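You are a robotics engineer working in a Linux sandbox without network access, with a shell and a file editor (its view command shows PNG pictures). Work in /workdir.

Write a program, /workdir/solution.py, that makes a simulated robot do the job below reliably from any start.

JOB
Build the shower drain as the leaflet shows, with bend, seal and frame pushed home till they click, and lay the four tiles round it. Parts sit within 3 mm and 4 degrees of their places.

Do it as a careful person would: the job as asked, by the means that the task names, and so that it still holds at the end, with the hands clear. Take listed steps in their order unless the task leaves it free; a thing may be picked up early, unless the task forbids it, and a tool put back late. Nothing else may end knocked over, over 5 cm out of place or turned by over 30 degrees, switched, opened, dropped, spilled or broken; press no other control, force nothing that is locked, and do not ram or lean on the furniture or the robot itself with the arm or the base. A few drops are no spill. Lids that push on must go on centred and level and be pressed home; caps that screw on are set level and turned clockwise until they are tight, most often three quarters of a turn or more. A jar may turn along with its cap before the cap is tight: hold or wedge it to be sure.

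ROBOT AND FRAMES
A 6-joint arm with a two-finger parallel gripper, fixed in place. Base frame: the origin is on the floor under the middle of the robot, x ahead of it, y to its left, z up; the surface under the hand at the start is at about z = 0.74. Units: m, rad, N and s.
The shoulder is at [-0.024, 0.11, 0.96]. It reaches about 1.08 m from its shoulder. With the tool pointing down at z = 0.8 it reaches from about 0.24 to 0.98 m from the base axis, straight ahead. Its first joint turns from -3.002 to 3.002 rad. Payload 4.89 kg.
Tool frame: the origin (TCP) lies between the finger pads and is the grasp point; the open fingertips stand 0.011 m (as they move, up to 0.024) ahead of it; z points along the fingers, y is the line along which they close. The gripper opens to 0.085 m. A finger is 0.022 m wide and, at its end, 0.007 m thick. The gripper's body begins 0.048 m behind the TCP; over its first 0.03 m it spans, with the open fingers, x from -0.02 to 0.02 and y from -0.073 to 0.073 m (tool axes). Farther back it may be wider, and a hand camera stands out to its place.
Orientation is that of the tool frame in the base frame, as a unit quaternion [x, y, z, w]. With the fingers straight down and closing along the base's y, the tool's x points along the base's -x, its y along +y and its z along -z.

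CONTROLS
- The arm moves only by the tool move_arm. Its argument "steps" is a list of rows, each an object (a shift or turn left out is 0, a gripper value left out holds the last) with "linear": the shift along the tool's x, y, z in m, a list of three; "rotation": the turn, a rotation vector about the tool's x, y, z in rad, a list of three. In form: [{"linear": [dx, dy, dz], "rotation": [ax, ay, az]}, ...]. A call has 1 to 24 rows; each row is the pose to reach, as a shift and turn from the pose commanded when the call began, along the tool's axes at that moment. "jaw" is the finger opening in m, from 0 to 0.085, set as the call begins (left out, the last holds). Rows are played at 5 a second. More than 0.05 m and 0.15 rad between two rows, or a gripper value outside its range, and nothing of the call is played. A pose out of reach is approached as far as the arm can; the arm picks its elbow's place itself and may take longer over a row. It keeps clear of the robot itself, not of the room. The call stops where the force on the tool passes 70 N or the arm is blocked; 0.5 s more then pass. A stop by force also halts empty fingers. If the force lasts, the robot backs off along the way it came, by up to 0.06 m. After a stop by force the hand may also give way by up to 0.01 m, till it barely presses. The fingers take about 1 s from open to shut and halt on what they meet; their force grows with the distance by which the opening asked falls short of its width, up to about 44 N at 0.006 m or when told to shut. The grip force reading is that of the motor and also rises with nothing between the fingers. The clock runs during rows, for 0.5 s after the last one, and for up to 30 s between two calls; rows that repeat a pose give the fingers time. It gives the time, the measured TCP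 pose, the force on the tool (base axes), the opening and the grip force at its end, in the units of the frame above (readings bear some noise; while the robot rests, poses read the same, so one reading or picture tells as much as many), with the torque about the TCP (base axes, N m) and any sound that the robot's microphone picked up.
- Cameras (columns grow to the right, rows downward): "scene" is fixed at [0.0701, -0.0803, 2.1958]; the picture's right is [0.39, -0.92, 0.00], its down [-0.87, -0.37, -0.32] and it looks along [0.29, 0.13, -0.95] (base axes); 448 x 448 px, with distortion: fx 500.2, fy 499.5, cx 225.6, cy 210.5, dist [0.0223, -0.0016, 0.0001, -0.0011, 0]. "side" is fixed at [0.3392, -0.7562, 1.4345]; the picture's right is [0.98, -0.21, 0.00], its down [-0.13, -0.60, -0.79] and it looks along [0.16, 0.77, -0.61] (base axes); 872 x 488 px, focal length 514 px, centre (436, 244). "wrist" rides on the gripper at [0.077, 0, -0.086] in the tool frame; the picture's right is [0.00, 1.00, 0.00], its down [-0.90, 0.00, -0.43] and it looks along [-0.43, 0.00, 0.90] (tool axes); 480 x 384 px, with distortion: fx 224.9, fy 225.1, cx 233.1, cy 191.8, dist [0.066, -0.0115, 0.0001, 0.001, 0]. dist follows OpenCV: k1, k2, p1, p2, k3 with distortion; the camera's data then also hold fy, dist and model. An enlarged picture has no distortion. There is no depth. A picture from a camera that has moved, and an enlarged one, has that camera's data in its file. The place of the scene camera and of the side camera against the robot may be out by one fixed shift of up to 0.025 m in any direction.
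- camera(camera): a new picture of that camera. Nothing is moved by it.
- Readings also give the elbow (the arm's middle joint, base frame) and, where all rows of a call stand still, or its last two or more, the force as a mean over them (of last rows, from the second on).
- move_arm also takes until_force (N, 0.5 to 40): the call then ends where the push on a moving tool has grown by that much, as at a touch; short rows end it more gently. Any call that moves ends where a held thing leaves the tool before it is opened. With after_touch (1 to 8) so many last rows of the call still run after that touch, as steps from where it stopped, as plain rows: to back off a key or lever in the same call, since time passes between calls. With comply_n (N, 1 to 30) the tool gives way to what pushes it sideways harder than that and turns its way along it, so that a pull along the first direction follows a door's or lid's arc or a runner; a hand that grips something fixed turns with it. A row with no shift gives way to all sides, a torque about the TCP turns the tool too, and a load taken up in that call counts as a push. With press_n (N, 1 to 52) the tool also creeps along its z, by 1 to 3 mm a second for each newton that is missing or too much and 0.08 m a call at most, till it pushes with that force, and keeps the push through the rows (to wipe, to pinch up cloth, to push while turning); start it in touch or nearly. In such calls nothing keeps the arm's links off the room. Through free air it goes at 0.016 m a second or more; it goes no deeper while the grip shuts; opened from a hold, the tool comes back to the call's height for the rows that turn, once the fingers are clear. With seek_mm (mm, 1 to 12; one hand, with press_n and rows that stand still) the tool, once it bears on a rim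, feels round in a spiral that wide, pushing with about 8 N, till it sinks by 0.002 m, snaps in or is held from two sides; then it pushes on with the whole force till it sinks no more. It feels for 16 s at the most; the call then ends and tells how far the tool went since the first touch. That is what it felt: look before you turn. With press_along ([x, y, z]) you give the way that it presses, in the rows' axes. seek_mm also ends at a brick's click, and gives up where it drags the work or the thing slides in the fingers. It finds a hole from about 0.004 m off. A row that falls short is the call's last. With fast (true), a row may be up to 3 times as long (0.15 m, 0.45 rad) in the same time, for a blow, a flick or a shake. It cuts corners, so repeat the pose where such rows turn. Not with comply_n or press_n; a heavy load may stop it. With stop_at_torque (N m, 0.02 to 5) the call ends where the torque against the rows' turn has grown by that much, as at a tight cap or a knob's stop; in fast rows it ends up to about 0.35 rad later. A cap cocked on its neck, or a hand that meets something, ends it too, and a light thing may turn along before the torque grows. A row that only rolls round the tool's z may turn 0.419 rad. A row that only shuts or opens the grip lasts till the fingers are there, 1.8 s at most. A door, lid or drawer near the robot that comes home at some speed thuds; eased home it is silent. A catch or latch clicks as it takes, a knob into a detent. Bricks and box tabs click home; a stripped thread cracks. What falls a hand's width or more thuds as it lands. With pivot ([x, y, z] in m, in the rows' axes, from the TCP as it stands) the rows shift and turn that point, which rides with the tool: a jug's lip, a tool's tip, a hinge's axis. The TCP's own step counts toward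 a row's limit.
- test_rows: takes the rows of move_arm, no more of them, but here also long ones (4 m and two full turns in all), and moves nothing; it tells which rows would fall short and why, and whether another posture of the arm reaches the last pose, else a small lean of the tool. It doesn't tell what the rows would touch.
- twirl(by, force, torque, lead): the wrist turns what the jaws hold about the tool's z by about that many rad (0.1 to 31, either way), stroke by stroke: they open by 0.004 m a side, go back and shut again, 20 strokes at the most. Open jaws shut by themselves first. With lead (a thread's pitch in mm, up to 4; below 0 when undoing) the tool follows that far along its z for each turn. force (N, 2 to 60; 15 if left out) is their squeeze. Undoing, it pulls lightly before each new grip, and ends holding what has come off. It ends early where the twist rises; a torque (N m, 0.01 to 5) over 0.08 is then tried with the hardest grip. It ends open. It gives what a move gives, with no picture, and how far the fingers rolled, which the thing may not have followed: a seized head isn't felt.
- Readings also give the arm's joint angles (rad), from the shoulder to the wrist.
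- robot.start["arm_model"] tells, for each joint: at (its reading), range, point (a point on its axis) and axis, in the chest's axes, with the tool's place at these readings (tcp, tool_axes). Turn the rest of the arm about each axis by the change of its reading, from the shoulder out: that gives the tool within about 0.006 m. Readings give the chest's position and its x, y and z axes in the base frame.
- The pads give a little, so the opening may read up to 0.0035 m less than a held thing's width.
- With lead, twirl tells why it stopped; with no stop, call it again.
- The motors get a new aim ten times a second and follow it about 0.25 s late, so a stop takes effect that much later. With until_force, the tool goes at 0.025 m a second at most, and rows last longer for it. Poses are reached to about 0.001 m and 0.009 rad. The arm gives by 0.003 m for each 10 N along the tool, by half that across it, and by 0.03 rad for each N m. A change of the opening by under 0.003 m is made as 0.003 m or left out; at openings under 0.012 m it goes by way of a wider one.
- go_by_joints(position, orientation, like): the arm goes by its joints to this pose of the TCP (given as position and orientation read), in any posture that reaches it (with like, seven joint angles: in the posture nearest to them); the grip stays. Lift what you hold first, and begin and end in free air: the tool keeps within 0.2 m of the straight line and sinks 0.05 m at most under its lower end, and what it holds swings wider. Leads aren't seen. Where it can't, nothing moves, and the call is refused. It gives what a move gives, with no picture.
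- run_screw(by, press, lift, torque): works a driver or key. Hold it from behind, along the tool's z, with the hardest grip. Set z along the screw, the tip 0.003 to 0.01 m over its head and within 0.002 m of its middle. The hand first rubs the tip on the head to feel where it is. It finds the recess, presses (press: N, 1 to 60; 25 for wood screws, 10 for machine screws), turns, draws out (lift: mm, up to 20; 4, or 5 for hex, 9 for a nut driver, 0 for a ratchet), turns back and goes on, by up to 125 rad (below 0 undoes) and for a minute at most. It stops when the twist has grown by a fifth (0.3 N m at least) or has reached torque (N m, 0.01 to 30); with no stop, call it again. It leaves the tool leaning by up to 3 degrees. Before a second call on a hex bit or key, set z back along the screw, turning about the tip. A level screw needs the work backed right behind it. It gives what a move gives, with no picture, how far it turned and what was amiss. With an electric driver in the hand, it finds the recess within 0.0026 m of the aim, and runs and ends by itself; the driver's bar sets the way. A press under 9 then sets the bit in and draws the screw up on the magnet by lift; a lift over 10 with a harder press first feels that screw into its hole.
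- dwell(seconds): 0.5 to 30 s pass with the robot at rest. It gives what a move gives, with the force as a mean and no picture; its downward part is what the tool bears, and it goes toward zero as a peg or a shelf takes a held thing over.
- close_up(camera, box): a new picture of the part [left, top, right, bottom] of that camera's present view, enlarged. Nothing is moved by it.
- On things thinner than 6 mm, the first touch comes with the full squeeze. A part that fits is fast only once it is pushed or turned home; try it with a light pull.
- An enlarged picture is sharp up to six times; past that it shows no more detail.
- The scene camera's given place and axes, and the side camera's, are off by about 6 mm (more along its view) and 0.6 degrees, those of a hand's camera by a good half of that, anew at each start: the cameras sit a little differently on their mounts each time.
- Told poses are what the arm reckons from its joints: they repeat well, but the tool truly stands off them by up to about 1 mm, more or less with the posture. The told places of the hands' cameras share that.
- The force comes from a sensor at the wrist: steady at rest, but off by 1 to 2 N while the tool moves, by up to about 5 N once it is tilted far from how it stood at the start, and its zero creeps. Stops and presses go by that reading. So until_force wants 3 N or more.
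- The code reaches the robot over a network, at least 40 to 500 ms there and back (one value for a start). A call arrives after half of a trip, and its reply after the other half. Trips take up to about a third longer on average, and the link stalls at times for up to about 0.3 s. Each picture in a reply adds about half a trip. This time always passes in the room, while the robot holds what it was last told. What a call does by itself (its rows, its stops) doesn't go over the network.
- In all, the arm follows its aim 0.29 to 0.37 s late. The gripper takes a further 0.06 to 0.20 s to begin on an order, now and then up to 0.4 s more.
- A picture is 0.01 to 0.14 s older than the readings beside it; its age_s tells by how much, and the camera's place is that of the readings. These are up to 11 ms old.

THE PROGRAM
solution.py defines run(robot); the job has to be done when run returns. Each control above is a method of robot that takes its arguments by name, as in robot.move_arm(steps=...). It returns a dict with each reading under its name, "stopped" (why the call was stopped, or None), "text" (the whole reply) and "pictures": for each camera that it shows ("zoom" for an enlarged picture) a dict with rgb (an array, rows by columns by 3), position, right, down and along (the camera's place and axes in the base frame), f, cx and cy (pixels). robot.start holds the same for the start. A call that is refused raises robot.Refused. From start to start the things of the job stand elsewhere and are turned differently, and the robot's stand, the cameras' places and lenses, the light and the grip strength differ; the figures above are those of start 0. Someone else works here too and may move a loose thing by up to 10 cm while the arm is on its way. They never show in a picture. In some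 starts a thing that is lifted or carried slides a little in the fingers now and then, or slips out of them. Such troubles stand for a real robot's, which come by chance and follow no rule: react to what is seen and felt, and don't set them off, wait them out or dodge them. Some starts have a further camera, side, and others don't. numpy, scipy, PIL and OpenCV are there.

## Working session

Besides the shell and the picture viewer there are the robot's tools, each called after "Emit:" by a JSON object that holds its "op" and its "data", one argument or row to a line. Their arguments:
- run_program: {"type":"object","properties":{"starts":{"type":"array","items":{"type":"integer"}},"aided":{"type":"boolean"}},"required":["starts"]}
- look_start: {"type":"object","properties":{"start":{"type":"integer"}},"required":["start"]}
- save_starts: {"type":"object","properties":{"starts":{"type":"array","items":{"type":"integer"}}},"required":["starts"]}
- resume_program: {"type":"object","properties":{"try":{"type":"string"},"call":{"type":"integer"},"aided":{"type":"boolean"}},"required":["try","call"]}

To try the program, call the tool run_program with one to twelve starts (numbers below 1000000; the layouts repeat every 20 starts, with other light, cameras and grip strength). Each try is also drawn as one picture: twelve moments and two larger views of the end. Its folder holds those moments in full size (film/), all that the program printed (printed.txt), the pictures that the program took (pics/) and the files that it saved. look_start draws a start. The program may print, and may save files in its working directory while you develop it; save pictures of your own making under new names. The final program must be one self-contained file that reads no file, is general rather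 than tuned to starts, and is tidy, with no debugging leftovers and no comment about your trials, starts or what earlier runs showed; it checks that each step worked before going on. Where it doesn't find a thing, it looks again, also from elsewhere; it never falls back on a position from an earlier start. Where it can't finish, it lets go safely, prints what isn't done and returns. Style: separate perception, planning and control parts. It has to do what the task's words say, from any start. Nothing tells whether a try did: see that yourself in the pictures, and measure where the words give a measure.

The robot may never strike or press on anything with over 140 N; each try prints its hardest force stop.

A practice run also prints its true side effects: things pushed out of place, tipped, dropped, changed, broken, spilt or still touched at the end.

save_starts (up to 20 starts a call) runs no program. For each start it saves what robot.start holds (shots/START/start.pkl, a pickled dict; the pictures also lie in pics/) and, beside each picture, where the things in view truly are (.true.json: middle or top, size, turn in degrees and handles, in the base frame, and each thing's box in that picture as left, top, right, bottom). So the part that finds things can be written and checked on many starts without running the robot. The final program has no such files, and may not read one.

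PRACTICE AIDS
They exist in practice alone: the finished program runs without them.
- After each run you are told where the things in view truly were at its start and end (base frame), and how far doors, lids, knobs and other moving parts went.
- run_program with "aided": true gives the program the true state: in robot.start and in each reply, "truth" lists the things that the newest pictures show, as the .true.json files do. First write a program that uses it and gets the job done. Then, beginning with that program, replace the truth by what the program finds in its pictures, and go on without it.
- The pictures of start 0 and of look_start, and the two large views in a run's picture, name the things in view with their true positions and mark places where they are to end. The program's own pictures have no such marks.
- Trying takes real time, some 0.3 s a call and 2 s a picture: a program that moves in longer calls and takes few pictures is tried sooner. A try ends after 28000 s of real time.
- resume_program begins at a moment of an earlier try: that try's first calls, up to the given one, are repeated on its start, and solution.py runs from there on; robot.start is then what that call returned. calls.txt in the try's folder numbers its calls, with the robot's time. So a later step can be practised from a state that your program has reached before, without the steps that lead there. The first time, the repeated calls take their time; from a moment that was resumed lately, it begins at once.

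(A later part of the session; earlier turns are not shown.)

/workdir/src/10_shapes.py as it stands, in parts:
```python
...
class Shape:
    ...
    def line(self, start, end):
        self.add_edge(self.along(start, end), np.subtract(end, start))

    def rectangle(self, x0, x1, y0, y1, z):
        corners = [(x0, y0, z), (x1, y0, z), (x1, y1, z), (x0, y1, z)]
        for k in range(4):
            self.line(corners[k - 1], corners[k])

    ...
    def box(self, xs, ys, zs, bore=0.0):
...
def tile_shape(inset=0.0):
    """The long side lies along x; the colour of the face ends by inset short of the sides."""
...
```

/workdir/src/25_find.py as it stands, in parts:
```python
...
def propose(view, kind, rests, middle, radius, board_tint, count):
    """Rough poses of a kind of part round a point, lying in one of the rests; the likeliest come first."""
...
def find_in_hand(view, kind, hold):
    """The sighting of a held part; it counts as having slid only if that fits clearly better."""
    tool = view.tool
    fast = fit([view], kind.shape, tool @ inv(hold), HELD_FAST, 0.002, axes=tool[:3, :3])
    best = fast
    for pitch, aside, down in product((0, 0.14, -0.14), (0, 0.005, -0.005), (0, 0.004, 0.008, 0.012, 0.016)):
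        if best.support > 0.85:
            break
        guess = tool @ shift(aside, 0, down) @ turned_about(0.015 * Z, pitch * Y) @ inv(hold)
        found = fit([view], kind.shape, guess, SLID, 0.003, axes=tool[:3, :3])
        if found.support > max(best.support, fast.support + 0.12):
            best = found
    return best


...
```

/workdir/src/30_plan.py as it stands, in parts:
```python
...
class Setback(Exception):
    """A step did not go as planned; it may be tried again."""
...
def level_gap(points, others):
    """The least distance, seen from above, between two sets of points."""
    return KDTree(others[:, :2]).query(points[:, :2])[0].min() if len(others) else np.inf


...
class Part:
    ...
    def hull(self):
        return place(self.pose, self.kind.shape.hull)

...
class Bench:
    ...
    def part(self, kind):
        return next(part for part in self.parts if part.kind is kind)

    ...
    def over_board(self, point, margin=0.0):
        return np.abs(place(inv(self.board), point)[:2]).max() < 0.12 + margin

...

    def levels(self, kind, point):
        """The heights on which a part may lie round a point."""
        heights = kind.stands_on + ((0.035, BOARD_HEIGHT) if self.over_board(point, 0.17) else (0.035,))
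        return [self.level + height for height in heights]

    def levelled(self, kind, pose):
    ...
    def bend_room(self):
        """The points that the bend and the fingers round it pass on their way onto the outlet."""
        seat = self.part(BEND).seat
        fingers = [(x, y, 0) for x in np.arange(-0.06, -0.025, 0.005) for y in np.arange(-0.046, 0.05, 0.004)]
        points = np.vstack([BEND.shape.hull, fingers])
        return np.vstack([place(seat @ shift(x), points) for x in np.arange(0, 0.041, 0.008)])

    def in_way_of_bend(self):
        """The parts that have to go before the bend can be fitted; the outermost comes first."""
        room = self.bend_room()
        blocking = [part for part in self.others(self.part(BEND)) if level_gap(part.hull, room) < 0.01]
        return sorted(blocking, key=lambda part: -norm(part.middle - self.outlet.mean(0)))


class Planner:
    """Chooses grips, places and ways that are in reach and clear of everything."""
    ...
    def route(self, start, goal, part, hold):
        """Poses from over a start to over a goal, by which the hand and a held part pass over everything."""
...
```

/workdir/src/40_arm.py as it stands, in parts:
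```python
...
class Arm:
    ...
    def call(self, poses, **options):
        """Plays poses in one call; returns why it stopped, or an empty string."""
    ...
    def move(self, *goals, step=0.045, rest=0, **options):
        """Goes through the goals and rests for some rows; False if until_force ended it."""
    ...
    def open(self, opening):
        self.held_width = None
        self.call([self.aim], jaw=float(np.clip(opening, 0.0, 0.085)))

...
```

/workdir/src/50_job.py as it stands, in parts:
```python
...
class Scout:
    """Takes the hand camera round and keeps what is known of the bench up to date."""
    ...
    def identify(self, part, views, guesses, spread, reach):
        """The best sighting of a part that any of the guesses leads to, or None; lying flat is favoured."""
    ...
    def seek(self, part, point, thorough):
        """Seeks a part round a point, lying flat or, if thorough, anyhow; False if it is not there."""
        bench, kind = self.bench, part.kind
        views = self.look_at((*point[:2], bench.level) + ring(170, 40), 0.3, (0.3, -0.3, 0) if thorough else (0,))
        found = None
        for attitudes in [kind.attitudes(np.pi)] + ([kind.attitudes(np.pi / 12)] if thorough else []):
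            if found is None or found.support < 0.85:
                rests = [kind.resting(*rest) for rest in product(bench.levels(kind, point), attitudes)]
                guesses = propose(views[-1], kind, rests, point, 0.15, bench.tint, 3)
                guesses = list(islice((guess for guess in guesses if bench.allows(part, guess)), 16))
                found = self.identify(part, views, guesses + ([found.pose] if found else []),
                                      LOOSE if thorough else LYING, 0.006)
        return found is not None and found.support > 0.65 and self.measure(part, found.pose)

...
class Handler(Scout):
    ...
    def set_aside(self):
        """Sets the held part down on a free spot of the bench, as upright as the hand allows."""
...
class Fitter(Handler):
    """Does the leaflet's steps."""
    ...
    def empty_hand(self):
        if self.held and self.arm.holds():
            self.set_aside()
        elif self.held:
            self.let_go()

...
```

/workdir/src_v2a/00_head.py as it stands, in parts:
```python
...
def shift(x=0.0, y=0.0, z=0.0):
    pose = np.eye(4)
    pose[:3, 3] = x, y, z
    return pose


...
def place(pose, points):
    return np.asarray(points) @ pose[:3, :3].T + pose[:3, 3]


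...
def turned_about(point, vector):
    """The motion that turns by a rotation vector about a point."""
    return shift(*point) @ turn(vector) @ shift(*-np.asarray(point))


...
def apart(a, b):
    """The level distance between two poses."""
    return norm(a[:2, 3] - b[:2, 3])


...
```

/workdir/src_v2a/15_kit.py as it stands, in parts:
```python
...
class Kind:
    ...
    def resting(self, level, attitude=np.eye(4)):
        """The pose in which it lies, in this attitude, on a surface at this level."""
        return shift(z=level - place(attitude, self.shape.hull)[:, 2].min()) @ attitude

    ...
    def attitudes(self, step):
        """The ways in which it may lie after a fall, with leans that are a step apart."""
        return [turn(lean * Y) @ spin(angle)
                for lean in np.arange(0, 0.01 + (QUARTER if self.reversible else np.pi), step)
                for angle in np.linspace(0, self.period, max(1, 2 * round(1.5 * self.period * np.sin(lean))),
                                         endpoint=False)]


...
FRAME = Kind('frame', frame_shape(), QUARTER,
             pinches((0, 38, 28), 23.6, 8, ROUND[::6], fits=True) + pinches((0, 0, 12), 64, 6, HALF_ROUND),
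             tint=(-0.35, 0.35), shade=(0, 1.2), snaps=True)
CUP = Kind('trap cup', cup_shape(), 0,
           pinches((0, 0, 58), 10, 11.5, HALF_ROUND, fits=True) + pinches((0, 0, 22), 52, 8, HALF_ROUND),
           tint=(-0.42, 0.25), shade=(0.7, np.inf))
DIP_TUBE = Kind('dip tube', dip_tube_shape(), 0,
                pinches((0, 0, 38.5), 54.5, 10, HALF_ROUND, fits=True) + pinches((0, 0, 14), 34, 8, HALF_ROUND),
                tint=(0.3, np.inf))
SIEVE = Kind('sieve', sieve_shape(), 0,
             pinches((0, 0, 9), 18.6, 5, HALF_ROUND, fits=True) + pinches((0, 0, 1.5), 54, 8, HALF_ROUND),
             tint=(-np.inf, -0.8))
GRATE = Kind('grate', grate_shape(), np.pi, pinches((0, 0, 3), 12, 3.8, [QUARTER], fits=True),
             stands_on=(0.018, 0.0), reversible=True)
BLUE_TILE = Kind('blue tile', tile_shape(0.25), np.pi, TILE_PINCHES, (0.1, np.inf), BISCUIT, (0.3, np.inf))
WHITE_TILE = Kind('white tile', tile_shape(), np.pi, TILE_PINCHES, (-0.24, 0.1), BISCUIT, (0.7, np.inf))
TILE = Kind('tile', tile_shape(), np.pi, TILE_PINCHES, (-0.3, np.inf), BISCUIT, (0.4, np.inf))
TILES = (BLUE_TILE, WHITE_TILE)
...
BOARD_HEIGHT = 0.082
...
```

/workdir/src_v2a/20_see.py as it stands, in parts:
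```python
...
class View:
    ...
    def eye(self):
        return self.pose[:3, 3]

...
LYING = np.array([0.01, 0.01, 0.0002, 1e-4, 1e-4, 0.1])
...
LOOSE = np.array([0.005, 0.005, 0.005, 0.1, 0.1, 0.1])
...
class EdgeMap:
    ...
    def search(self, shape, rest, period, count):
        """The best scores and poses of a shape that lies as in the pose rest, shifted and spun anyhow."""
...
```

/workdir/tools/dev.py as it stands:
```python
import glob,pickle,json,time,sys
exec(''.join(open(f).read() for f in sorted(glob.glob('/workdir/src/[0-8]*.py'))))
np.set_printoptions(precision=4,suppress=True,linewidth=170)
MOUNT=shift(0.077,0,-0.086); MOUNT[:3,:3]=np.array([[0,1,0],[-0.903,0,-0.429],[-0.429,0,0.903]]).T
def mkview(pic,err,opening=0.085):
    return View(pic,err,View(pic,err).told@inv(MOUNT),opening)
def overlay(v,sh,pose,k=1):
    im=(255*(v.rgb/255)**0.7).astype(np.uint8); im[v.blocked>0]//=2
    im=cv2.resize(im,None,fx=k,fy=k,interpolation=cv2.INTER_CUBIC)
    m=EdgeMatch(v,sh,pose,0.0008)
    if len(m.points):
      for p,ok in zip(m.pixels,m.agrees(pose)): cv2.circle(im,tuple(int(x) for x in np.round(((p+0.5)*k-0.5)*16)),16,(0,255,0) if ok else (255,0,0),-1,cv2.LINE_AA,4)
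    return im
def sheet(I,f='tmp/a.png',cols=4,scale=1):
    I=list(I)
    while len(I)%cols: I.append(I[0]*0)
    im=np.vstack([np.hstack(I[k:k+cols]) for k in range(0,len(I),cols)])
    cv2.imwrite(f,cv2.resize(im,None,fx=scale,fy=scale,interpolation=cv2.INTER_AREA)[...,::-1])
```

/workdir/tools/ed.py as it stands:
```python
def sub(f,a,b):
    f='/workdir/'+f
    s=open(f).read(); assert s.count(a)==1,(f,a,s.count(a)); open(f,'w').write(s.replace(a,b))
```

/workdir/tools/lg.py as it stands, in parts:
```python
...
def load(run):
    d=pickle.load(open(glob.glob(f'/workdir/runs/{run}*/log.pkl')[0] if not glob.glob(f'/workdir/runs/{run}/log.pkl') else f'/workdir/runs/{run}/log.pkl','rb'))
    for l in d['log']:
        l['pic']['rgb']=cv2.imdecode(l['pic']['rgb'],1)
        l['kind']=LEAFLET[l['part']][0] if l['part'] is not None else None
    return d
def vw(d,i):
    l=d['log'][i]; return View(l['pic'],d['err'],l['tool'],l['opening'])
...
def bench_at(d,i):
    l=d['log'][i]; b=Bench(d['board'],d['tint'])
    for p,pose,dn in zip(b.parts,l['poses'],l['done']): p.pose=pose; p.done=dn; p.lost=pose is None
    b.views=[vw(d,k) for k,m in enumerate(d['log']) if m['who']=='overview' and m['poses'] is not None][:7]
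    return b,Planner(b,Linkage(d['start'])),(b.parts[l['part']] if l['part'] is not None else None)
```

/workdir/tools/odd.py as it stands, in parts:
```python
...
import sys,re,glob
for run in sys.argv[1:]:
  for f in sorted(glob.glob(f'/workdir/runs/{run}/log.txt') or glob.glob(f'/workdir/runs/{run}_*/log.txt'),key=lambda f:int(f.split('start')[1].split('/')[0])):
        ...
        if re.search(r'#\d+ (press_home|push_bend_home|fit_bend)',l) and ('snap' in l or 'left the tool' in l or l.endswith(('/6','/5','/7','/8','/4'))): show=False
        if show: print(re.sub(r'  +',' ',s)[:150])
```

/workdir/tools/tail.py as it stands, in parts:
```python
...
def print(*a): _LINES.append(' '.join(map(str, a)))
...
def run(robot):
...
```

View /workdir/tmp/a.png

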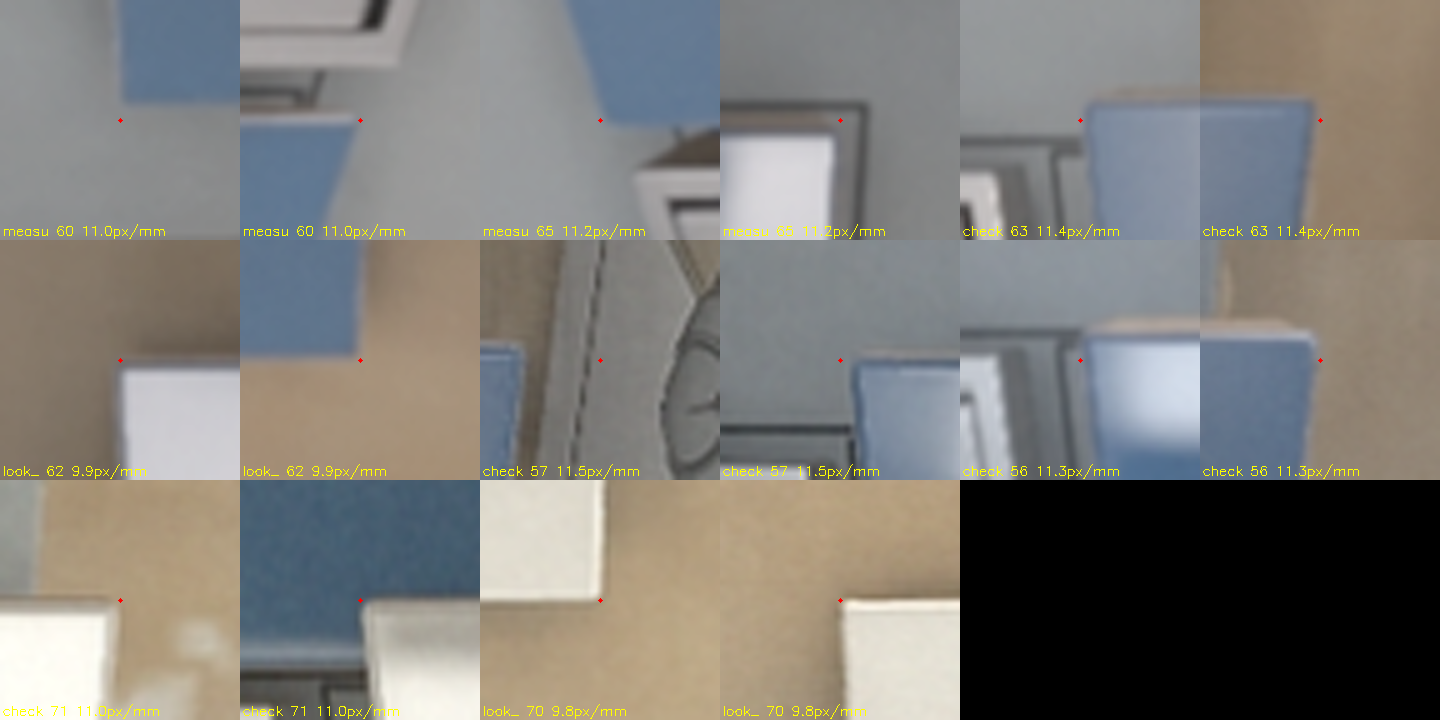

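```bash
cd /workdir && cat > tmp/s6.py <<'EOF'
exec(open('tools/lg.py').read())
import os
if not os.path.exists('tmp/tiles.pkl'):
    C=[]
    for f in sorted(glob.glob('runs/01[35]_*')):
        d=load(f[5:]); L=d['log']
        E=[]
        for l in L:
            if l['who']=='measure' and l.get('result') is not None and l['kind'] in (FRAME,CUP,DIP_TUBE,SIEVE,GRATE) and apart(l['result'],d['board'])<.002:
                m=place(l['result'],l['kind'].middle); T=[np.array(t['centre']) for t in l['truth'] or [] if l['kind'].name in t['name'] and 'rest' not in t['name']]
                if T: E.append(T[0]-m)
        e0=np.mean(E,0); e0[2]=0.822-d['board'][2,3]
        for i,l in enumerate(L):
            if l['kind'] not in TILES or l.get('result') is None: continue
            m=place(l['result'],TILE.middle); T=[t for t in l['truth'] or [] if 'tile' in t['name'] and norm(t['centre']-m)<.008]
            if not T: continue
            if l['who']=='measure' and L[i-1].get('result') is not l['result']: continue
            if l['who'] not in('measure','check_hold','look_closely'): continue
            idx=[i-1,i] if l['who']=='measure' else [i]
            C.append(dict(name=f[5:]+':%d'%i,d=dict(d,log=[L[k] for k in idx]),true=T[0]['centre']-e0,tilt=T[0]['tilt']))
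    pickle.dump([dict(c,d=dict(c['d'],log=[{k:v for k,v in l.items() if k!='kind'} for l in c['d']['log']])) for c in C],open('tmp/tiles.pkl','wb'))
C=pickle.load(open('tmp/tiles.pkl','rb'))
S=Scout.__new__(Scout)
def test(name):
    R={}
    for c in C:
        d=c['d']; l=d['log'][-1]; b,pl,p=bench_at(d,-1); S.bench=b; V=[vw(d,k) for k in range(len(d['log']))]
        if l['who']=='check_hold': f=find_in_hand(V[0],p.kind,l['hold'])
        elif l['who']=='measure': f=S.identify(p,V,[p.pose if not norm(p.pose-l['result'])>.05 else l['result'],p.seat],LOOSE,0.004)
        else: f=S.identify(p,V,[p.pose,l['result']],LYING,0.002)
        e=(place(f.pose,TILE.middle)-c['true'])*1000 if f else np.ones(3)*9
        R.setdefault(l['who'],[]).append((f.support if f else 0,*e,c['name']))
    print(name)
    for w,r in R.items():
        a=np.array([x[:4] for x in r]); n=norm(a[:,1:],axis=1)
        print('  ',w,len(a),'sup',np.round(np.percentile(a[:,0],[0,10,50]),2),'rms',np.round(np.sqrt((a[:,1:]**2).mean(0)),2),'worst',[(r[k][4][2:],round(float(n[k]),1)) for k in np.argsort(-n)[:3]] if w!='look_closely' else '')
def variant(half,bottom,ends=1.5):
    def mk(inset):
        s=tile_shape(); s.points=s.points[:0]; s.tangents=s.tangents[:0]; s.crease_weight=1.0
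        s.solids.clear(); s.hull=s.hull[:0]
        x,y=76.3-inset,24.8-inset
        s.box((-x,x),(-y,y),(0,10))
        s.spacing=3
        for k in (-1,1): s.line((-x,k*y,10),(x,k*y,10))
        s.spacing=ends
        for k in (-1,1): s.line((k*x,1-y,10),(k*x,y-1,10))
        s.spacing=bottom; s.rectangle(-x,x,-y,y,0)
        return s
    BLUE_TILE.shape,WHITE_TILE.shape=mk(half[0]),mk(half[1]); test(str((half,bottom,ends)))
if __name__=='__main__' and len(sys.argv)>1:
  if sys.argv[1]=='a':
    test('now'); variant((.25,0),12); variant((.25,.25),12)
  elif sys.argv[1]=='b':
    variant((.4,.15),12); variant((.1,.1),12); variant((.25,.1),25)
EOF
python3 tmp/s6.py x; (python3 tmp/s6.py a > tmp/o1 2>&1 &  python3 tmp/s6.py b > tmp/o2 2>&1; wait); cat tmp/o1 tmp/o2
```

```text
now
   look_closely 46 sup [0.74 0.89 0.98] rms [0.54 0.43 0.09] worst 
   check_hold 43 sup [0.79 0.86 0.94] rms [0.5  0.58 0.75] worst [('5_start0:57', 3.5), ('5_start0:73', 2.4), ('3_start7:62', 1.8)]
   measure 91 sup [0.65 0.75 0.87] rms [0.43 0.42 0.16] worst [('5_start1:61', 1.0), ('3_start5:138', 1.0), ('5_start3:62', 1.0)]
((0.25, 0), 12, 1.5)
   look_closely 46 sup [0.78 0.86 0.97] rms [0.58 0.43 0.09] worst 
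   check_hold 43 sup [0.84 0.87 0.96] rms [0.49 0.63 0.82] worst [('5_start0:57', 3.5), ('5_start0:73', 2.6), ('3_start5:56', 2.1)]
   measure 91 sup [0.67 0.81 0.91] rms [0.44 0.47 0.17] worst [('5_start0:63', 1.3), ('5_start1:61', 1.2), ('5_start4:76', 1.2)]
((0.25, 0.25), 12, 1.5)
   look_closely 46 sup [0.69 0.73 0.89] rms [0.62 0.47 0.15] worst 
   check_hold 43 sup [0.82 0.86 0.95] rms [0.53 0.63 1.03] worst [('5_start0:57', 3.5), ('5_start0:73', 2.6), ('3_start5:56', 2.1)]
   measure 91 sup [0.57 0.76 0.85] rms [0.44 0.51 0.41] worst [('5_start9:91', 1.8), ('3_start2:83', 1.6), ('5_start10:70', 1.5)]
((0.4, 0.15), 12, 1.5)
   look_closely 46 sup [0.75 0.83 0.94] rms [0.6  0.43 0.16] worst 
   check_hold 43 sup [0.8  0.88 0.97] rms [0.51 0.63 0.99] worst [('5_start0:57', 4.0), ('5_start0:73', 3.2), ('3_start7:57', 2.4)]
   measure 91 sup [0.58 0.78 0.88] rms [0.45 0.47 0.17] worst [('5_start0:63', 1.7), ('5_start8:76', 1.3), ('3_start5:138', 1.2)]
((0.1, 0.1), 12, 1.5)
   look_closely 46 sup [0.77 0.85 0.96] rms [0.56 0.47 0.13] worst 
   check_hold 43 sup [0.8  0.85 0.94] rms [0.5  0.59 0.75] worst [('3_start7:62', 2.1), ('5_start0:73', 2.1), ('5_start0:57', 2.0)]
   measure 91 sup [0.58 0.8  0.9 ] rms [0.46 0.47 0.18] worst [('5_start3:66', 1.3), ('3_start7:64', 1.3), ('3_start7:68', 1.3)]
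((0.25, 0.1), 25, 1.5)
   look_closely 46 sup [0.77 0.85 0.96] rms [0.59 0.43 0.13] worst 
   check_hold 43 sup [0.8  0.88 0.96] rms [0.5  0.63 0.8 ] worst [('5_start0:57', 3.5), ('5_start0:73', 2.6), ('3_start7:62', 1.8)]
   measure 91 sup [0.67 0.81 0.92] rms [0.44 0.48 0.17] worst [('5_start0:63', 1.3), ('5_start1:61', 1.2), ('5_start4:76', 1.2)]
```

```bash
cd /workdir && python3 - <<'EOF'
exec(open('/workdir/tools/ed.py').read())
sub('src/25_find.py','''        if found.support > max(best.support, fast.support + 0.12):
''','''        inward = (place(fast.pose, kind.middle) - place(found.pose, kind.middle)) @ tool[:3, 2]
        if found.support > max(best.support, fast.support + 0.12 + 40 * max(inward, 0)):
''')
sub('src/25_find.py','''it counts as having slid only if that fits clearly better."""''','''it counts as having slid, above all inward, only if that fits clearly better."""''')
sub('src/30_plan.py','''    def levels(self, kind, point):
        """The heights on which a part may lie round a point."""
        heights = kind.stands_on + ((0.035, BOARD_HEIGHT) if self.over_board(point, 0.17) else (0.035,))
        return [self.level + height for height in heights]
''','''    def rests(self, kind, point, flat):
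        """The ways in which a part may lie round a point, on the bench or on other things: flat, or anyhow."""
        heights = (0, 0.01, 0.02, 0.042, BOARD_HEIGHT, BOARD_HEIGHT + 0.01) if flat else (0, 0.025, 0.06, BOARD_HEIGHT)
        return [kind.resting(self.level + height, attitude) for attitude in kind.attitudes(np.pi if flat else np.pi / 12)
                for height in heights if height < 0.05 or self.over_board(point, 0.17)]
''')
sub('src/50_job.py','''        for attitudes in [kind.attitudes(np.pi)] + ([kind.attitudes(np.pi / 12)] if thorough else []):
            if found is None or found.support < 0.85:
                rests = [kind.resting(*rest) for rest in product(bench.levels(kind, point), attitudes)]
                guesses = propose(views[-1], kind, rests, point, 0.15, bench.tint, 3)
''','''        for flat in (True, False) if thorough else (True,):
            if found is None or found.support < 0.85:
                guesses = propose(views[-1], kind, bench.rests(kind, point, flat), point, 0.15, bench.tint, 3)
''')
sub('src/30_plan.py','for x in np.arange(0, 0.041, 0.008)])','for x in np.arange(0, 0.036, 0.007)])')
sub('src/30_plan.py','level_gap(part.hull, room) < 0.01]','level_gap(part.hull, room) < 0.008]')
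EOF
cat > tools/inject.py <<'EOF'

# ---- development only: drops parts on purpose to exercise the recovery
DROPS = globals().get('DROPS', 1); _INJ = dict(left={}, rng=None)
_go_over = Scout.go_over
def _go_over2(self, tool, **k):
    p = self.held
    if p and sys._getframe(1).f_code.co_name == 'bring' and _INJ['left'].setdefault(p, DROPS if p.kind is not WHITE_TILE else min(DROPS, 1)) > 0:
        rng = _INJ['rng'] = _INJ['rng'] or np.random.default_rng(int(abs(self.eye.mount_error[0]) * 1e9))
        _INJ['left'][p] -= 1; arm = self.arm
        clear, *goals = self.planner.route(arm.aim, tool, p, self.hold)
        way = [clear] + self.linkage.way(clear, goals[-1], 0.005); at = way[rng.integers(len(way))]
        arm.move(clear); arm.move(at); lean = 0
        if rng.random() < 0.6:
            lean = rng.uniform(0.15, 0.6); a = rng.uniform(0, 6.28)
            _go_over(self, turned_about(at[:3, 3], lean * np.array([np.cos(a), np.sin(a), 0])) @ at)
        arm.held_width = None; w = arm.opening
        arm.call([arm.aim] * 3, jaw=w + 0.014); arm.call([shift(z=0.02) @ arm.aim], jaw=0.0)
        print('INJECT drop', p.kind.name, 'lean %.0f' % np.degrees(lean), np.round(place(inv(self.bench.board), at[:3, 3]), 3))
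        raise Setback('it slipped out of the fingers')
    _go_over(self, tool, **k)
Scout.go_over = _go_over2
_install = Fitter.install
def _install2(self, part):
    if part in _INJ.setdefault('out', []): return
    try: _install(self, part)
    except Defeat as e:
        print('DEFEAT', e); _print('DEFEAT', e)
        try: self.empty_hand()
        except Setback: pass
        for p in self.bench.parts:
            if p.lost or p is part: p.lost = False; _INJ['out'].append(p)
Fitter.install = _install2
_sp = Planner.search_points
Planner.search_points = lambda self, part: _sp(self, part)[:5]
EOF
python3 - <<'EOF'
exec(open('/workdir/tools/ed.py').read())
sub('tools/odd.py',"        if show: print(","        if re.search(r' cpu \\d+$|slipped out|set_aside.*False$',l): show=False\n        if 'seek' in l and s[:16]==last[:16]: out.pop()\n        last=s\n        if show and re.search(r'seek|measure',l): s=re.sub(r' \\[[0-9., ]*\\]$','',s)+' T'+(' '.join(re.findall(r', (\\d+)\\)',l)))\n        if show: print(")
sub('tools/odd.py',"for run in sys.argv[1:]:","out=[];last='';_p=print\ndef print(*a): out.append(' '.join(map(str,a)))\nimport atexit; atexit.register(lambda:_p('\\n'.join(re.sub(r'^ *[\\d.]+ #','#',o) for o in out)))\nfor run in sys.argv[1:]:")
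EOF
bash build.sh tools/inject.py
```

```text
(no output)
```

Emit:
{"op": "run_program", "data": {
  "starts": [11,12,13,14,15,16],
  "aided": true
}}

```text
start 11: the program ran to its end; ended at 3065 s after 1150 calls; force stops 1, the hardest at 74 N; side effects: fd tile3 was dropped, not set down; fd tile1 was dropped, not set down; fd tile0 was dropped, not set down; fd tile2 was dropped, not set down; picture: runs/016_start11/film.png
truly, at the start (base frame, m): trap cup middle [0.538, -0.34, 0.772], turned -35.0 degrees; dip tube middle [0.827, -0.398, 0.761], turned -118.0 degrees; hair sieve middle [0.777, -0.294, 0.746], turned 119.0 degrees; drain grate middle [0.671, -0.432, 0.76], turned -91.0 degrees; blue floor tile middle [0.667, 0.443, 0.745], turned 4.0 degrees; white floor tile middle [0.692, 0.269, 0.745], turned 177.0 degrees; blue floor tile middle [0.478, 0.174, 0.745], turned -136.0 degrees; white floor tile middle [0.61, 0.357, 0.745], turned -2.0 degrees; waste bend middle [0.511, 0.502, 0.765], turned 31.0 degrees; lip seal middle [0.638, -0.22, 0.746], turned -65.0 degrees; drain frame middle [0.509, -0.039, 0.76], turned -169.0 degrees; grate rest middle [0.671, -0.432, 0.749], turned -91.0 degrees; rose cover middle [0.568, -0.545, 0.745], turned -90.0 degrees
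truly, at the end (base frame, m): trap cup middle [0.73, 0.027, 0.793], turned 69.0 degrees; dip tube middle [0.934, -0.503, 0.762], turned 53.0 degrees; hair sieve middle [0.73, 0.027, 0.811], turned 116.0 degrees; drain grate middle [0.73, 0.027, 0.83], turned -91.0 degrees; blue floor tile middle [0.652, 0.053, 0.827], turned -90.0 degrees; white floor tile middle [0.703, -0.051, 0.827], turned 180.0 degrees; blue floor tile middle [0.808, -0.001, 0.827], turned -90.0 degrees; white floor tile middle [0.757, 0.105, 0.827], turned 180.0 degrees; waste bend middle [0.749, -0.194, 0.765], turned -144.0 degrees; lip seal middle [0.538, -0.281, 0.746], turned -31.0 degrees; drain frame middle [0.73, 0.027, 0.812], turned 179.0 degrees; shower drain leaflet middle [0.983, -0.097, 0.873], turned -93.0 degrees
truly, parts that move: panel lift winch crank turns from 0 (shut) to 4320 (open) degrees: -0 at the start, -0 to -0 on the way, -0 at the end
DEFEAT the seal could not be fitted
DEFEAT the dip tube was not found
DEFEAT the sieve could not be fitted
DEFEAT the dip tube was not found
Not done: bend, seal, dip tube, sieve

start 12: the program ran to its end; ended at 2406 s after 1111 calls; force stops 0; side effects: fd tile1 was dropped, not set down; fd grate was dropped, not set down; fd tile3 was dropped, not set down; fd tile0 was dropped, not set down; fd tile2 was dropped, not set down; picture: runs/016_start12/film.png
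truly, at the start (base frame, m): trap cup middle [0.661, -0.324, 0.772], turned -6.0 degrees; dip tube middle [0.709, -0.42, 0.761], turned -46.0 degrees; hair sieve middle [0.641, -0.226, 0.746], turned -4.0 degrees; drain grate middle [0.555, -0.452, 0.76], turned -88.0 degrees; blue floor tile middle [0.745, 0.342, 0.745], turned 89.0 degrees; white floor tile middle [0.573, 0.293, 0.745], turned 28.0 degrees; blue floor tile middle [0.418, 0.125, 0.745], turned 176.0 degrees; white floor tile middle [0.594, 0.159, 0.745], turned -161.0 degrees; waste bend middle [0.642, 0.5, 0.765], turned 68.0 degrees; lip seal middle [0.42, -0.122, 0.746], turned -3.0 degrees; drain frame middle [0.535, -0.335, 0.76], turned -90.0 degrees; grate rest middle [0.555, -0.452, 0.749], turned -88.0 degrees; rose cover middle [0.518, -0.595, 0.745], turned -90.0 degrees
truly, at the end (base frame, m): trap cup middle [0.625, -0.554, 0.772], turned 29.0 degrees; dip tube middle [0.679, -0.023, 0.79], turned 4.0 degrees; hair sieve middle [0.68, -0.023, 0.817], turned 0.0 degrees; drain grate middle [0.68, -0.023, 0.831], turned -91.0 degrees; blue floor tile middle [0.758, -0.049, 0.827], turned 89.0 degrees; white floor tile middle [0.654, -0.1, 0.827], turned -1.0 degrees; blue floor tile middle [0.601, 0.004, 0.827], turned 90.0 degrees; white floor tile middle [0.706, 0.056, 0.827], turned 180.0 degrees; waste bend middle [0.697, -0.2, 0.775], turned 110.0 degrees; lip seal middle [0.68, -0.023, 0.816], turned 1.0 degrees; drain frame middle [0.68, -0.022, 0.813], turned -91.0 degrees; shower drain leaflet middle [0.951, -0.039, 0.873], turned -93.0 degrees
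truly, parts that move: panel lift winch crank turns from 0 (shut) to 4320 (open) degrees: -0 at the start, -0 to -0 on the way, -0 at the end
DEFEAT the seal was not found
DEFEAT the trap cup was not found
Not done: seal, trap cup

start 13: the program ran to its end; ended at 2123 s after 1006 calls; force stops 3, the hardest at 93 N; side effects: fd riser was dropped, not set down; fd tile0 was dropped, not set down; fd grate was dropped, not set down; fd tile1 was dropped, not set down; fd tile2 was dropped, not set down; fd tile3 was dropped, not set down; picture: runs/016_start13/film.png
truly, at the start (base frame, m): trap cup middle [0.854, -0.286, 0.772], turned 97.0 degrees; dip tube middle [0.746, -0.509, 0.761], turned 67.0 degrees; hair sieve middle [0.753, -0.223, 0.746], turned -155.0 degrees; drain grate middle [0.499, -0.337, 0.76], turned -107.0 degrees; blue floor tile middle [0.64, 0.357, 0.745], turned -8.0 degrees; white floor tile middle [0.657, 0.25, 0.745], turned 6.0 degrees; blue floor tile middle [0.523, 0.09, 0.745], turned -29.0 degrees; white floor tile middle [0.812, 0.276, 0.745], turned -105.0 degrees; waste bend middle [0.659, 0.486, 0.765], turned 28.0 degrees; lip seal middle [0.55, -0.032, 0.746], turned -97.0 degrees; drain frame middle [0.507, -0.167, 0.76], turned -57.0 degrees
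truly, at the end (base frame, m): trap cup middle [0.78, -0.023, 0.792], turned 115.0 degrees; dip tube middle [0.781, -0.023, 0.792], turned -32.0 degrees; hair sieve middle [0.78, -0.023, 0.819], turned -78.0 degrees; drain grate middle [0.781, -0.023, 0.83], turned -91.0 degrees; blue floor tile middle [0.858, -0.05, 0.827], turned -90.0 degrees; white floor tile middle [0.753, -0.102, 0.827], turned 0.0 degrees; blue floor tile middle [0.702, 0.003, 0.827], turned -90.0 degrees; white floor tile middle [0.808, 0.056, 0.827], turned -180.0 degrees; waste bend middle [0.796, -0.204, 0.782], turned -172.0 degrees; lip seal middle [0.781, -0.023, 0.816], turned 23.0 degrees; drain frame middle [0.78, -0.023, 0.812], turned -1.0 degrees; shower drain leaflet middle [1.045, 0.005, 0.873], turned -92.0 degrees
DEFEAT the bend could not be fitted
DEFEAT the seal was not found
Not done: bend, seal

start 14: the program ran to its end; ended at 1756 s after 860 calls; force stops 0; side effects: none; picture: runs/016_start14/film.png
truly, at the start (base frame, m): trap cup middle [0.678, -0.33, 0.772], turned 97.0 degrees; dip tube middle [0.367, -0.263, 0.761], turned -82.0 degrees; hair sieve middle [0.746, -0.228, 0.746], turned -92.0 degrees; drain grate middle [0.496, -0.476, 0.76], turned -75.0 degrees; blue floor tile middle [0.361, 0.362, 0.745], turned -123.0 degrees; white floor tile middle [0.494, 0.227, 0.745], turned 11.0 degrees; blue floor tile middle [0.374, 0.113, 0.745], turned -8.0 degrees; white floor tile middle [0.633, 0.199, 0.745], turned -95.0 degrees; waste bend middle [0.545, 0.441, 0.765], turned 81.0 degrees; lip seal middle [0.419, -0.009, 0.746], turned -1.0 degrees; drain frame middle [0.535, -0.277, 0.76], turned -21.0 degrees
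truly, at the end (base frame, m): trap cup middle [0.631, -0.022, 0.793], turned 144.0 degrees; dip tube middle [0.63, -0.023, 0.792], turned 149.0 degrees; hair sieve middle [0.63, -0.023, 0.819], turned -82.0 degrees; drain grate middle [0.631, -0.023, 0.83], turned -90.0 degrees; blue floor tile middle [0.708, -0.05, 0.827], turned 90.0 degrees; white floor tile middle [0.603, -0.101, 0.827], turned 0.0 degrees; blue floor tile middle [0.44, 0.038, 0.745], turned -76.0 degrees; white floor tile middle [0.657, 0.055, 0.827], turned 0.0 degrees; waste bend middle [0.648, -0.199, 0.775], turned 83.0 degrees; lip seal middle [0.63, -0.023, 0.816], turned -13.0 degrees; drain frame middle [0.63, -0.023, 0.812], turned 90.0 degrees; shower drain leaflet middle [0.898, 0.102, 0.873], turned -88.0 degrees
DEFEAT the blue tile could not be fitted
Not done: blue tile

start 15: the program ran to its end; ended at 346 s after 110 calls; force stops 0; side effects: fd bend is still touched; picture: runs/016_start15/film.png
truly, at the start (base frame, m): trap cup middle [0.606, -0.334, 0.772], turned -7.0 degrees; dip tube middle [0.824, -0.448, 0.761], turned -172.0 degrees; hair sieve middle [0.81, -0.293, 0.746], turned -84.0 degrees; drain grate middle [0.608, -0.444, 0.76], turned -103.0 degrees; blue floor tile middle [0.491, 0.403, 0.745], turned -177.0 degrees; white floor tile middle [0.728, 0.173, 0.745], turned 23.0 degrees; blue floor tile middle [0.52, 0.199, 0.745], turned -19.0 degrees; white floor tile middle [0.613, 0.311, 0.745], turned -18.0 degrees; waste bend middle [0.643, 0.497, 0.765], turned 39.0 degrees; lip seal middle [0.493, -0.232, 0.746], turned 65.0 degrees; drain frame middle [0.47, -0.026, 0.76], turned 127.0 degrees; grate rest middle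 [0.608, -0.444, 0.749], turned -103.0 degrees; rose cover middle [0.568, -0.595, 0.745], turned -90.0 degrees
truly, at the end (base frame, m): trap cup middle [0.606, -0.334, 0.772], turned -7.0 degrees; dip tube middle [0.824, -0.448, 0.761], turned -172.0 degrees; hair sieve middle [0.621, -0.239, 0.746], turned -99.0 degrees; drain grate middle [0.608, -0.444, 0.76], turned -103.0 degrees; blue floor tile middle [0.491, 0.403, 0.745], turned -177.0 degrees; white floor tile middle [0.728, 0.173, 0.745], turned 23.0 degrees; blue floor tile middle [0.52, 0.199, 0.745], turned -19.0 degrees; white floor tile middle [0.613, 0.311, 0.745], turned -18.0 degrees; waste bend middle [0.543, 0.253, 0.896], turned -60.0 degrees; lip seal middle [0.493, -0.232, 0.746], turned 65.0 degrees; drain frame middle [0.47, -0.026, 0.76], turned 127.0 degrees
DEFEAT the bend could not be fitted
DEFEAT the seal could not be fitted
DEFEAT the frame could not be fitted
DEFEAT the trap cup could not be fitted
DEFEAT the dip tube could not be fitted
DEFEAT the sieve could not be fitted
DEFEAT the grate could not be fitted
DEFEAT the blue tile could not be fitted
DEFEAT the blue tile could not be fitted
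DEFEAT the white tile could not be fitted
DEFEAT the white tile could not be fitted
Not done: bend, seal, frame, trap cup, dip tube, sieve, grate, blue tile, blue tile, white tile, white tile

start 16: the program ran to its end; ended at 2093 s after 946 calls; force stops 0; side effects: none; picture: runs/016_start16/film.png
truly, at the start (base frame, m): trap cup middle [0.818, -0.128, 0.772], turned -6.0 degrees; dip tube middle [0.664, -0.248, 0.761], turned -172.0 degrees; hair sieve middle [0.408, -0.267, 0.746], turned 61.0 degrees; drain grate middle [0.606, -0.379, 0.76], turned -111.0 degrees; blue floor tile middle [0.527, 0.494, 0.745], turned -2.0 degrees; white floor tile middle [0.621, 0.284, 0.745], turned 24.0 degrees; blue floor tile middle [0.502, 0.127, 0.745], turned -129.0 degrees; white floor tile middle [0.563, 0.399, 0.745], turned -177.0 degrees; waste bend middle [0.736, 0.549, 0.765], turned 40.0 degrees; lip seal middle [0.505, -0.078, 0.746], turned 52.0 degrees; drain frame middle [0.659, -0.129, 0.76], turned -91.0 degrees
truly, at the end (base frame, m): trap cup middle [0.73, 0.077, 0.793], turned -77.0 degrees; dip tube middle [0.731, 0.077, 0.792], turned -110.0 degrees; hair sieve middle [0.731, 0.077, 0.819], turned 124.0 degrees; drain grate middle [0.731, 0.077, 0.83], turned -91.0 degrees; blue floor tile middle [0.808, 0.051, 0.827], turned -90.0 degrees; white floor tile middle [0.703, -0.001, 0.827], turned 0.0 degrees; blue floor tile middle [0.652, 0.103, 0.827], turned -91.0 degrees; white floor tile middle [0.757, 0.156, 0.827], turned 180.0 degrees; waste bend middle [0.748, -0.102, 0.771], turned -26.0 degrees; lip seal middle [0.73, 0.077, 0.816], turned 88.0 degrees; drain frame middle [0.73, 0.077, 0.812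], turned -91.0 degrees; shower drain leaflet middle [0.993, 0.089, 0.873], turned -86.0 degrees
truly, parts that move: panel lift winch crank turns from 0 (shut) to 4320 (open) degrees: -0 at the start, -0 to -0 on the way, -0 at the end
DEFEAT the bend could not be fitted
Not done: bend
```

```bash
cd /workdir; python3 tools/odd.py 016_start15 | uniq -c | head -14 | cut -c5-; for s in 16 13; do python3 tools/odd.py 016_start$s | awk '/DEFEAT/{exit}1' | head -26; done
```

```text
  1 == 016_start15
  1 #66 bring [0.6636, 0.2736, 0.8873] F[-0.1, -0.7, 0.2] w63.7/0 thud
  1 INJECT drop bend lean 0 [-0.296 -0.067 0.065]
  1 #75 p25 seek bend NONE T148
  1 #77 p26 seek bend NONE T148
  1 #79 p27 seek bend NONE T148
  1 #81 p28 seek bend NONE T148
  1 #83 p29 seek bend NONE T148
  1 #85 p30 seek bend NONE T148
  1 #91 p33 seek bend NONE T148
  1 #99 p36 seek bend 0.84 (542.9 253.3 775.6 h-0.2 t79.0) T148
  1 #103 p38 measure bend 0.80 (542.9 253.0 777.1 h-0.2 t78.6) T148
  1 #107 p38 grasp bend NOFIT cost 2.07 lean 19 roll 0.81 w50.0
 14 bend: there is no free spot to set it down
== 016_start16
INJECT drop bend lean 11 [ 0.073 -0.002 0.065]
#92 p26 seek bend 0.80 (664.6 -159.5 765.4 h72.1 t0.0) T90
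#96 p28 measure bend 0.83 (664.2 -159.7 765.6 h71.3 t0.0) T90
#105 p29 check_hold bend moved [-1.7 0.4 -0. ] [ 0.1 0. -0.2] [0.72, 0.72, 0.63]
#109 p30 check_hold bend moved [0. 0. 0.] [ 0. -0. 0.] [0.4, 0.38, 0.37]
bend: it does not sit in the fingers as it should
#125 p32 check_hold bend moved [-0.1 -0.3 0. ] [-0.3 0. 0.2] [0.74, 0.73, 0.64]
#129 p33 check_hold bend moved [0. 0. 0.] [-0. 0. 0.] [0.4, 0.39, 0.34]
bend: it does not sit in the fingers as it should
#153 push_bend_home [0.7304, -0.0594, 0.784] F[-2.2, -51.0, -4.0] w49.6/50
#155 push_bend_home [0.7304, -0.0577, 0.7846] F[-0.8, -53.5, -3.6] w49.6/50
#163 p38 measure bend NONE T90
#169 p41 seek bend 0.78 OFF [ 4.4 0.1 -2.7] tw-0.1 t4.8 T90
#173 p43 measure bend 0.83 OFF [ 4.3 0.1 -2.7] tw0.0 t5.2 T90
#179 push_bend_home [0.7302, -0.0596, 0.7835] F[-1.9, -52.1, -0.8] w49.6/51
#181 push_bend_home [0.7304, -0.0584, 0.7838] F[-0.5, -51.6, -0.8] w49.6/51
#189 p45 measure bend NONE T83
#195 p48 seek bend 0.79 OFF [ 4.4 0.7 -4.4] tw1.8 t8.7 T83
#199 p50 measure bend 0.79 OFF [ 4.3 0.9 -5. ] tw1.9 t8.6 T83
#206 push_bend_home [0.7295, -0.0571, 0.784] F[1.1, -51.0, -0.9] w49.6/51
#208 push_bend_home [0.7295, -0.0568, 0.784] F[0.7, -52.0, -0.9] w49.6/51
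#216 p52 measure bend NONE T83
#222 p55 seek bend 0.71 OFF [ 4.5 0.9 -4.4] tw1.6 t9.3 T83
#226 p57 measure bend 0.75 OFF [ 4.3 0.7 -4.3] tw1.8 t8.7 T83
#232 push_bend_home [0.7303, -0.0573, 0.7848] F[-1.2, -48.3, -0.8] w49.6/52
== 016_start13
INJECT drop bend lean 23 [-0.269 -0.082 0.065]
#91 p26 seek bend 0.76 (601.8 129.0 764.9 h58.3 t0.0) T90
#95 p28 measure bend 0.85 (601.7 128.7 765.0 h58.0 t0.0) T90
#99 p28 grasp bend NOFIT cost 1.79 lean 0 roll -0.60 w50.0
#118 p30 check_hold bend moved [-2.8 -0.2 1.9] [ 0.1 5.4 -0.2] [0.76, 0.67, 0.65]
#122 p31 check_hold bend moved [0. 0. 0.] [-0. -0. -0.] [0.33, 0.32, 0.28]
bend: it does not sit in the fingers as it should
#138 p33 check_hold bend moved [ 0. -0.1 0. ] [-0.3 0. 0.3] [0.76, 0.75, 0.67]
#142 p34 check_hold bend moved [0. 0. 0.] [-0. -0. 0.] [0.4, 0.35, 0.34]
bend: it does not sit in the fingers as it should
#166 push_bend_home [0.7801, -0.1591, 0.7847] F[2.9, -54.0, -3.4] w49.6/49
#168 push_bend_home [0.7805, -0.157, 0.7852] F[3.2, -52.2, -1.3] w49.6/48
#176 p39 measure bend NONE T83
#182 p42 seek bend 0.84 OFF [ 4.9 0.8 -4.8] tw1.8 t8.6 T83
#186 p44 measure bend 0.82 OFF [ 5.1 0.7 -4.8] tw1.9 t8.6 T83
#192 push_bend_home [0.7801, -0.1591, 0.7838] F[2.5, -54.0, 0.0] w49.6/50
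#194 push_bend_home [0.7807, -0.1581, 0.7837] F[1.4, -53.3, 0.3] w49.6/50
#202 p46 measure bend 0.84 OFF [ 0.6 -0.5 -2.9] tw-0.5 t4.3 T87
#209 push_bend_home [0.78, -0.1566, 0.7847] F[1.7, -52.9, -3.9] w49.6/49
#211 push_bend_home [0.7799, -0.1556, 0.7851] F[2.4, -56.2, -5.0] w49.6/49
#219 p48 measure bend 0.70 OFF [ 1.1 0.4 -3.6] tw1.2 t7.4 T84
#225 push_bend_home [0.7798, -0.1568, 0.7838] F[2.7, -53.7, 0.1] w49.6/49
#227 push_bend_home [0.7801, -0.1561, 0.784] F[0.8, -50.7, 0.0] w49.6/49
#235 p50 measure bend NONE T83
#241 p53 seek bend 0.69 OFF [ 5.3 1.2 -6.2] tw2.0 t9.4 T83
```

```bash
cd /workdir && cat >> tools/lg.py <<'EOF'
def multi(*specs,cols=3,scale=1,ov=True):
    I=[]
    for run,*idx in specs:
        d=load(run)
        for i in idx:
            l=d['log'][i]; v=vw(d,i)
            im=overlay(v,l['kind'].shape,l['result']) if ov and l.get('result') is not None else (255*(v.rgb/255)**0.7).astype(np.uint8)
            im=np.ascontiguousarray(im); cv2.putText(im,f"{run[4:]} {i} {l['who']}",(4,16),0,0.55,(255,255,0),1,cv2.LINE_AA); I.append(im)
    sheet(I,cols=min(cols,len(I)),scale=scale)
EOF
python3 -c "
exec(open('tools/lg.py').read()); multi(('016_start16',29,30,36,38),('016_start13',31),('016_start15',38))"; grep -E 'p3[56] check|#15[0-9]' runs/016_start16/log.txt | cut -c1-220; grep -h 'real ' runs/016*/log.txt; grep -h push_bend_home runs/01[35]*/log.txt runs/016_start1[124]/log.txt | cut -c10-110
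```

```text
 342.9 #146 p35 check_hold bend moved [-0.1 -0.2  0.1] [0.6 0.  0.3] [0.84, 0.83, 0.83] w50.0 [ 0.7478 -0.1426  0.8801] [([0.747, -0.142, 0.88], 171.0, 90)]
 353.6 #150 p36 check_hold bend moved [ 0.3 -0.  -0.2] [-0.5  0.  -0. ] [0.8, 0.79, 0.79] w49.6 [ 0.7481 -0.1349  0.7762] [([0.748, -0.134, 0.776], -34.0, 90)]
 365.8   #153 push_bend_home [0.7304, -0.0594, 0.784] F[-2.2, -51.0, -4.0] w49.6/50  
 373.0   #155 push_bend_home [0.7304, -0.0577, 0.7846] F[-0.8, -53.5, -3.6] w49.6/50  
real 6489 s cpu 3850 s
real 3236 s cpu 606 s
real 2739 s cpu 668 s
real 2250 s cpu 611 s
real 1291 s cpu 629 s
real 2861 s cpu 816 s
#62 push_bend_home [0.7801, -0.1097, 0.7845] F[0.8, -45.3, -2.3] w49.6/46 snap 
#62 push_bend_home [0.6302, -0.0596, 0.7849] F[-0.8, -51.2, -4.6] w49.5/53 snap 
#78 push_bend_home [0.7807, -0.059, 0.7856] F[1.5, -49.2, -2.7] w49.7/46 snap 
#86 push_bend_home [0.6298, -0.1125, 0.7837] F[0.3, -49.6, -5.3] w49.6/42 snap 
#91 push_bend_home [0.6302, -0.109, 0.7845] F[-0.1, -49.5, -2.4] w49.6/46 snap 
#75 push_bend_home [0.6307, -0.1599, 0.7848] F[-3.0, -48.5, -3.3] w49.6/53 snap 
#91 push_bend_home [0.5442, -0.5579, 0.7843] F[-33.5, -34.9, -3.2] w49.6/46 snap 
#76 push_bend_home [0.6302, -0.1113, 0.7846] F[0.3, -38.5, -3.4] w49.7/41 snap 
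#88 push_bend_home [0.7302, -0.1595, 0.7843] F[-0.5, -50.5, -5.8] w49.5/50 snap 
#74 push_bend_home [0.6796, -0.0093, 0.7836] F[0.5, -44.8, -2.3] w49.6/42 snap 
#60 push_bend_home [0.6796, -0.2125, 0.784] F[6.1, -45.4, -2.8] w49.7/43 snap 
#80 push_bend_home [0.7294, -0.1092, 0.7843] F[0.6, -51.0, -1.8] w49.7/51  
#82 push_bend_home [0.7297, -0.1073, 0.7843] F[-0.9, -54.2, -5.2] w49.7/51  
#106 push_bend_home [0.7293, -0.1092, 0.784] F[1.2, -52.3, -0.2] w49.7/51  
#108 push_bend_home [0.7296, -0.1074, 0.7844] F[-2.6, -48.8, 0.0] w49.7/50  
#133 push_bend_home [0.7298, -0.107, 0.7851] F[-0.5, -52.2, -4.8] w49.7/51  
#135 push_bend_home [0.73, -0.1066, 0.7851] F[1.2, -51.8, -4.1] w49.7/51  
#159 push_bend_home [0.7297, -0.1071, 0.784] F[-4.1, -50.9, -4.4] w49.7/51  
#161 push_bend_home [0.7302, -0.1057, 0.7843] F[-2.5, -50.4, -4.4] w49.7/51  
#176 push_bend_home [0.7293, -0.1093, 0.7843] F[0.7, -51.3, -0.1] w49.7/50  
#178 push_bend_home [0.7292, -0.1074, 0.7847] F[-3.0, -50.7, 0.3] w49.7/50  
#192 push_bend_home [0.7296, -0.1088, 0.7841] F[0.1, -51.3, 0.1] w48.8/47  
#194 push_bend_home [0.73, -0.1076, 0.7852] F[-2.9, -51.3, -3.5] w48.4/46  
#219 push_bend_home [0.7294, -0.107, 0.7848] F[0.2, -53.3, -3.7] w49.7/52  
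#221 push_bend_home [0.7293, -0.1066, 0.7847] F[-2.0, -53.0, -2.3] w49.7/51  
#245 push_bend_home [0.7244, -0.1096, 0.7849] F[-1.1, -49.1, 1.5] w49.7/52  
#247 push_bend_home [0.7249, -0.1072, 0.7851] F[2.0, -53.8, 1.4] w49.7/52  
#261 push_bend_home [0.7303, -0.1024, 0.7846] F[-1.2, -42.3, -2.2] w49.7/51  
#263 push_bend_home [0.7298, -0.0992, 0.7844] F[-1.9, -54.0, -2.7] w49.7/51  
#287 push_bend_home [0.7256, -0.1161, 0.7843] F[-2.1, -50.3, -2.5] w50.0/51  
#289 push_bend_home [0.7239, -0.1141, 0.787] F[-8.2, -49.4, -0.9] w49.1/48  
#290 push_bend_home [0.7238, -0.1169, 0.7872] F[-7.0, -11.4, 1.1] w49.1/48  
#313 push_bend_home [0.7731, -0.1658, 0.7868] F[3.7, -52.6, -4.7] w50.0/52  
#315 push_bend_home [0.7736, -0.1654, 0.7866] F[2.8, -52.6, -4.2] w50.0/52  
#329 push_bend_home [0.7249, -0.1089, 0.7854] F[-2.1, -46.1, 0.2] w49.7/53  
#331 push_bend_home [0.7251, -0.1078, 0.7849] F[4.5, -55.3, -1.9] w50.0/52  
#345 push_bend_home [0.7774, -0.1656, 0.7864] F[6.5, -51.2, -4.8] w50.0/52  
#347 push_bend_home [0.7776, -0.1651, 0.7867] F[8.6, -54.5, -5.2] w50.0/52  
#361 push_bend_home [0.7721, -0.1657, 0.7865] F[8.4, -52.2, -4.0] w50.0/53  
#363 push_bend_home [0.7722, -0.1656, 0.7867] F[7.4, -52.2, -2.9] w50.0/53  
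#93 push_bend_home [0.6799, -0.1601, 0.7848] F[1.9, -37.6, -3.2] w50.1/42 snap 
#206 push_bend_home [0.6296, -0.16, 0.785] F[3.4, -42.2, -4.0] w49.9/45 snap 
```

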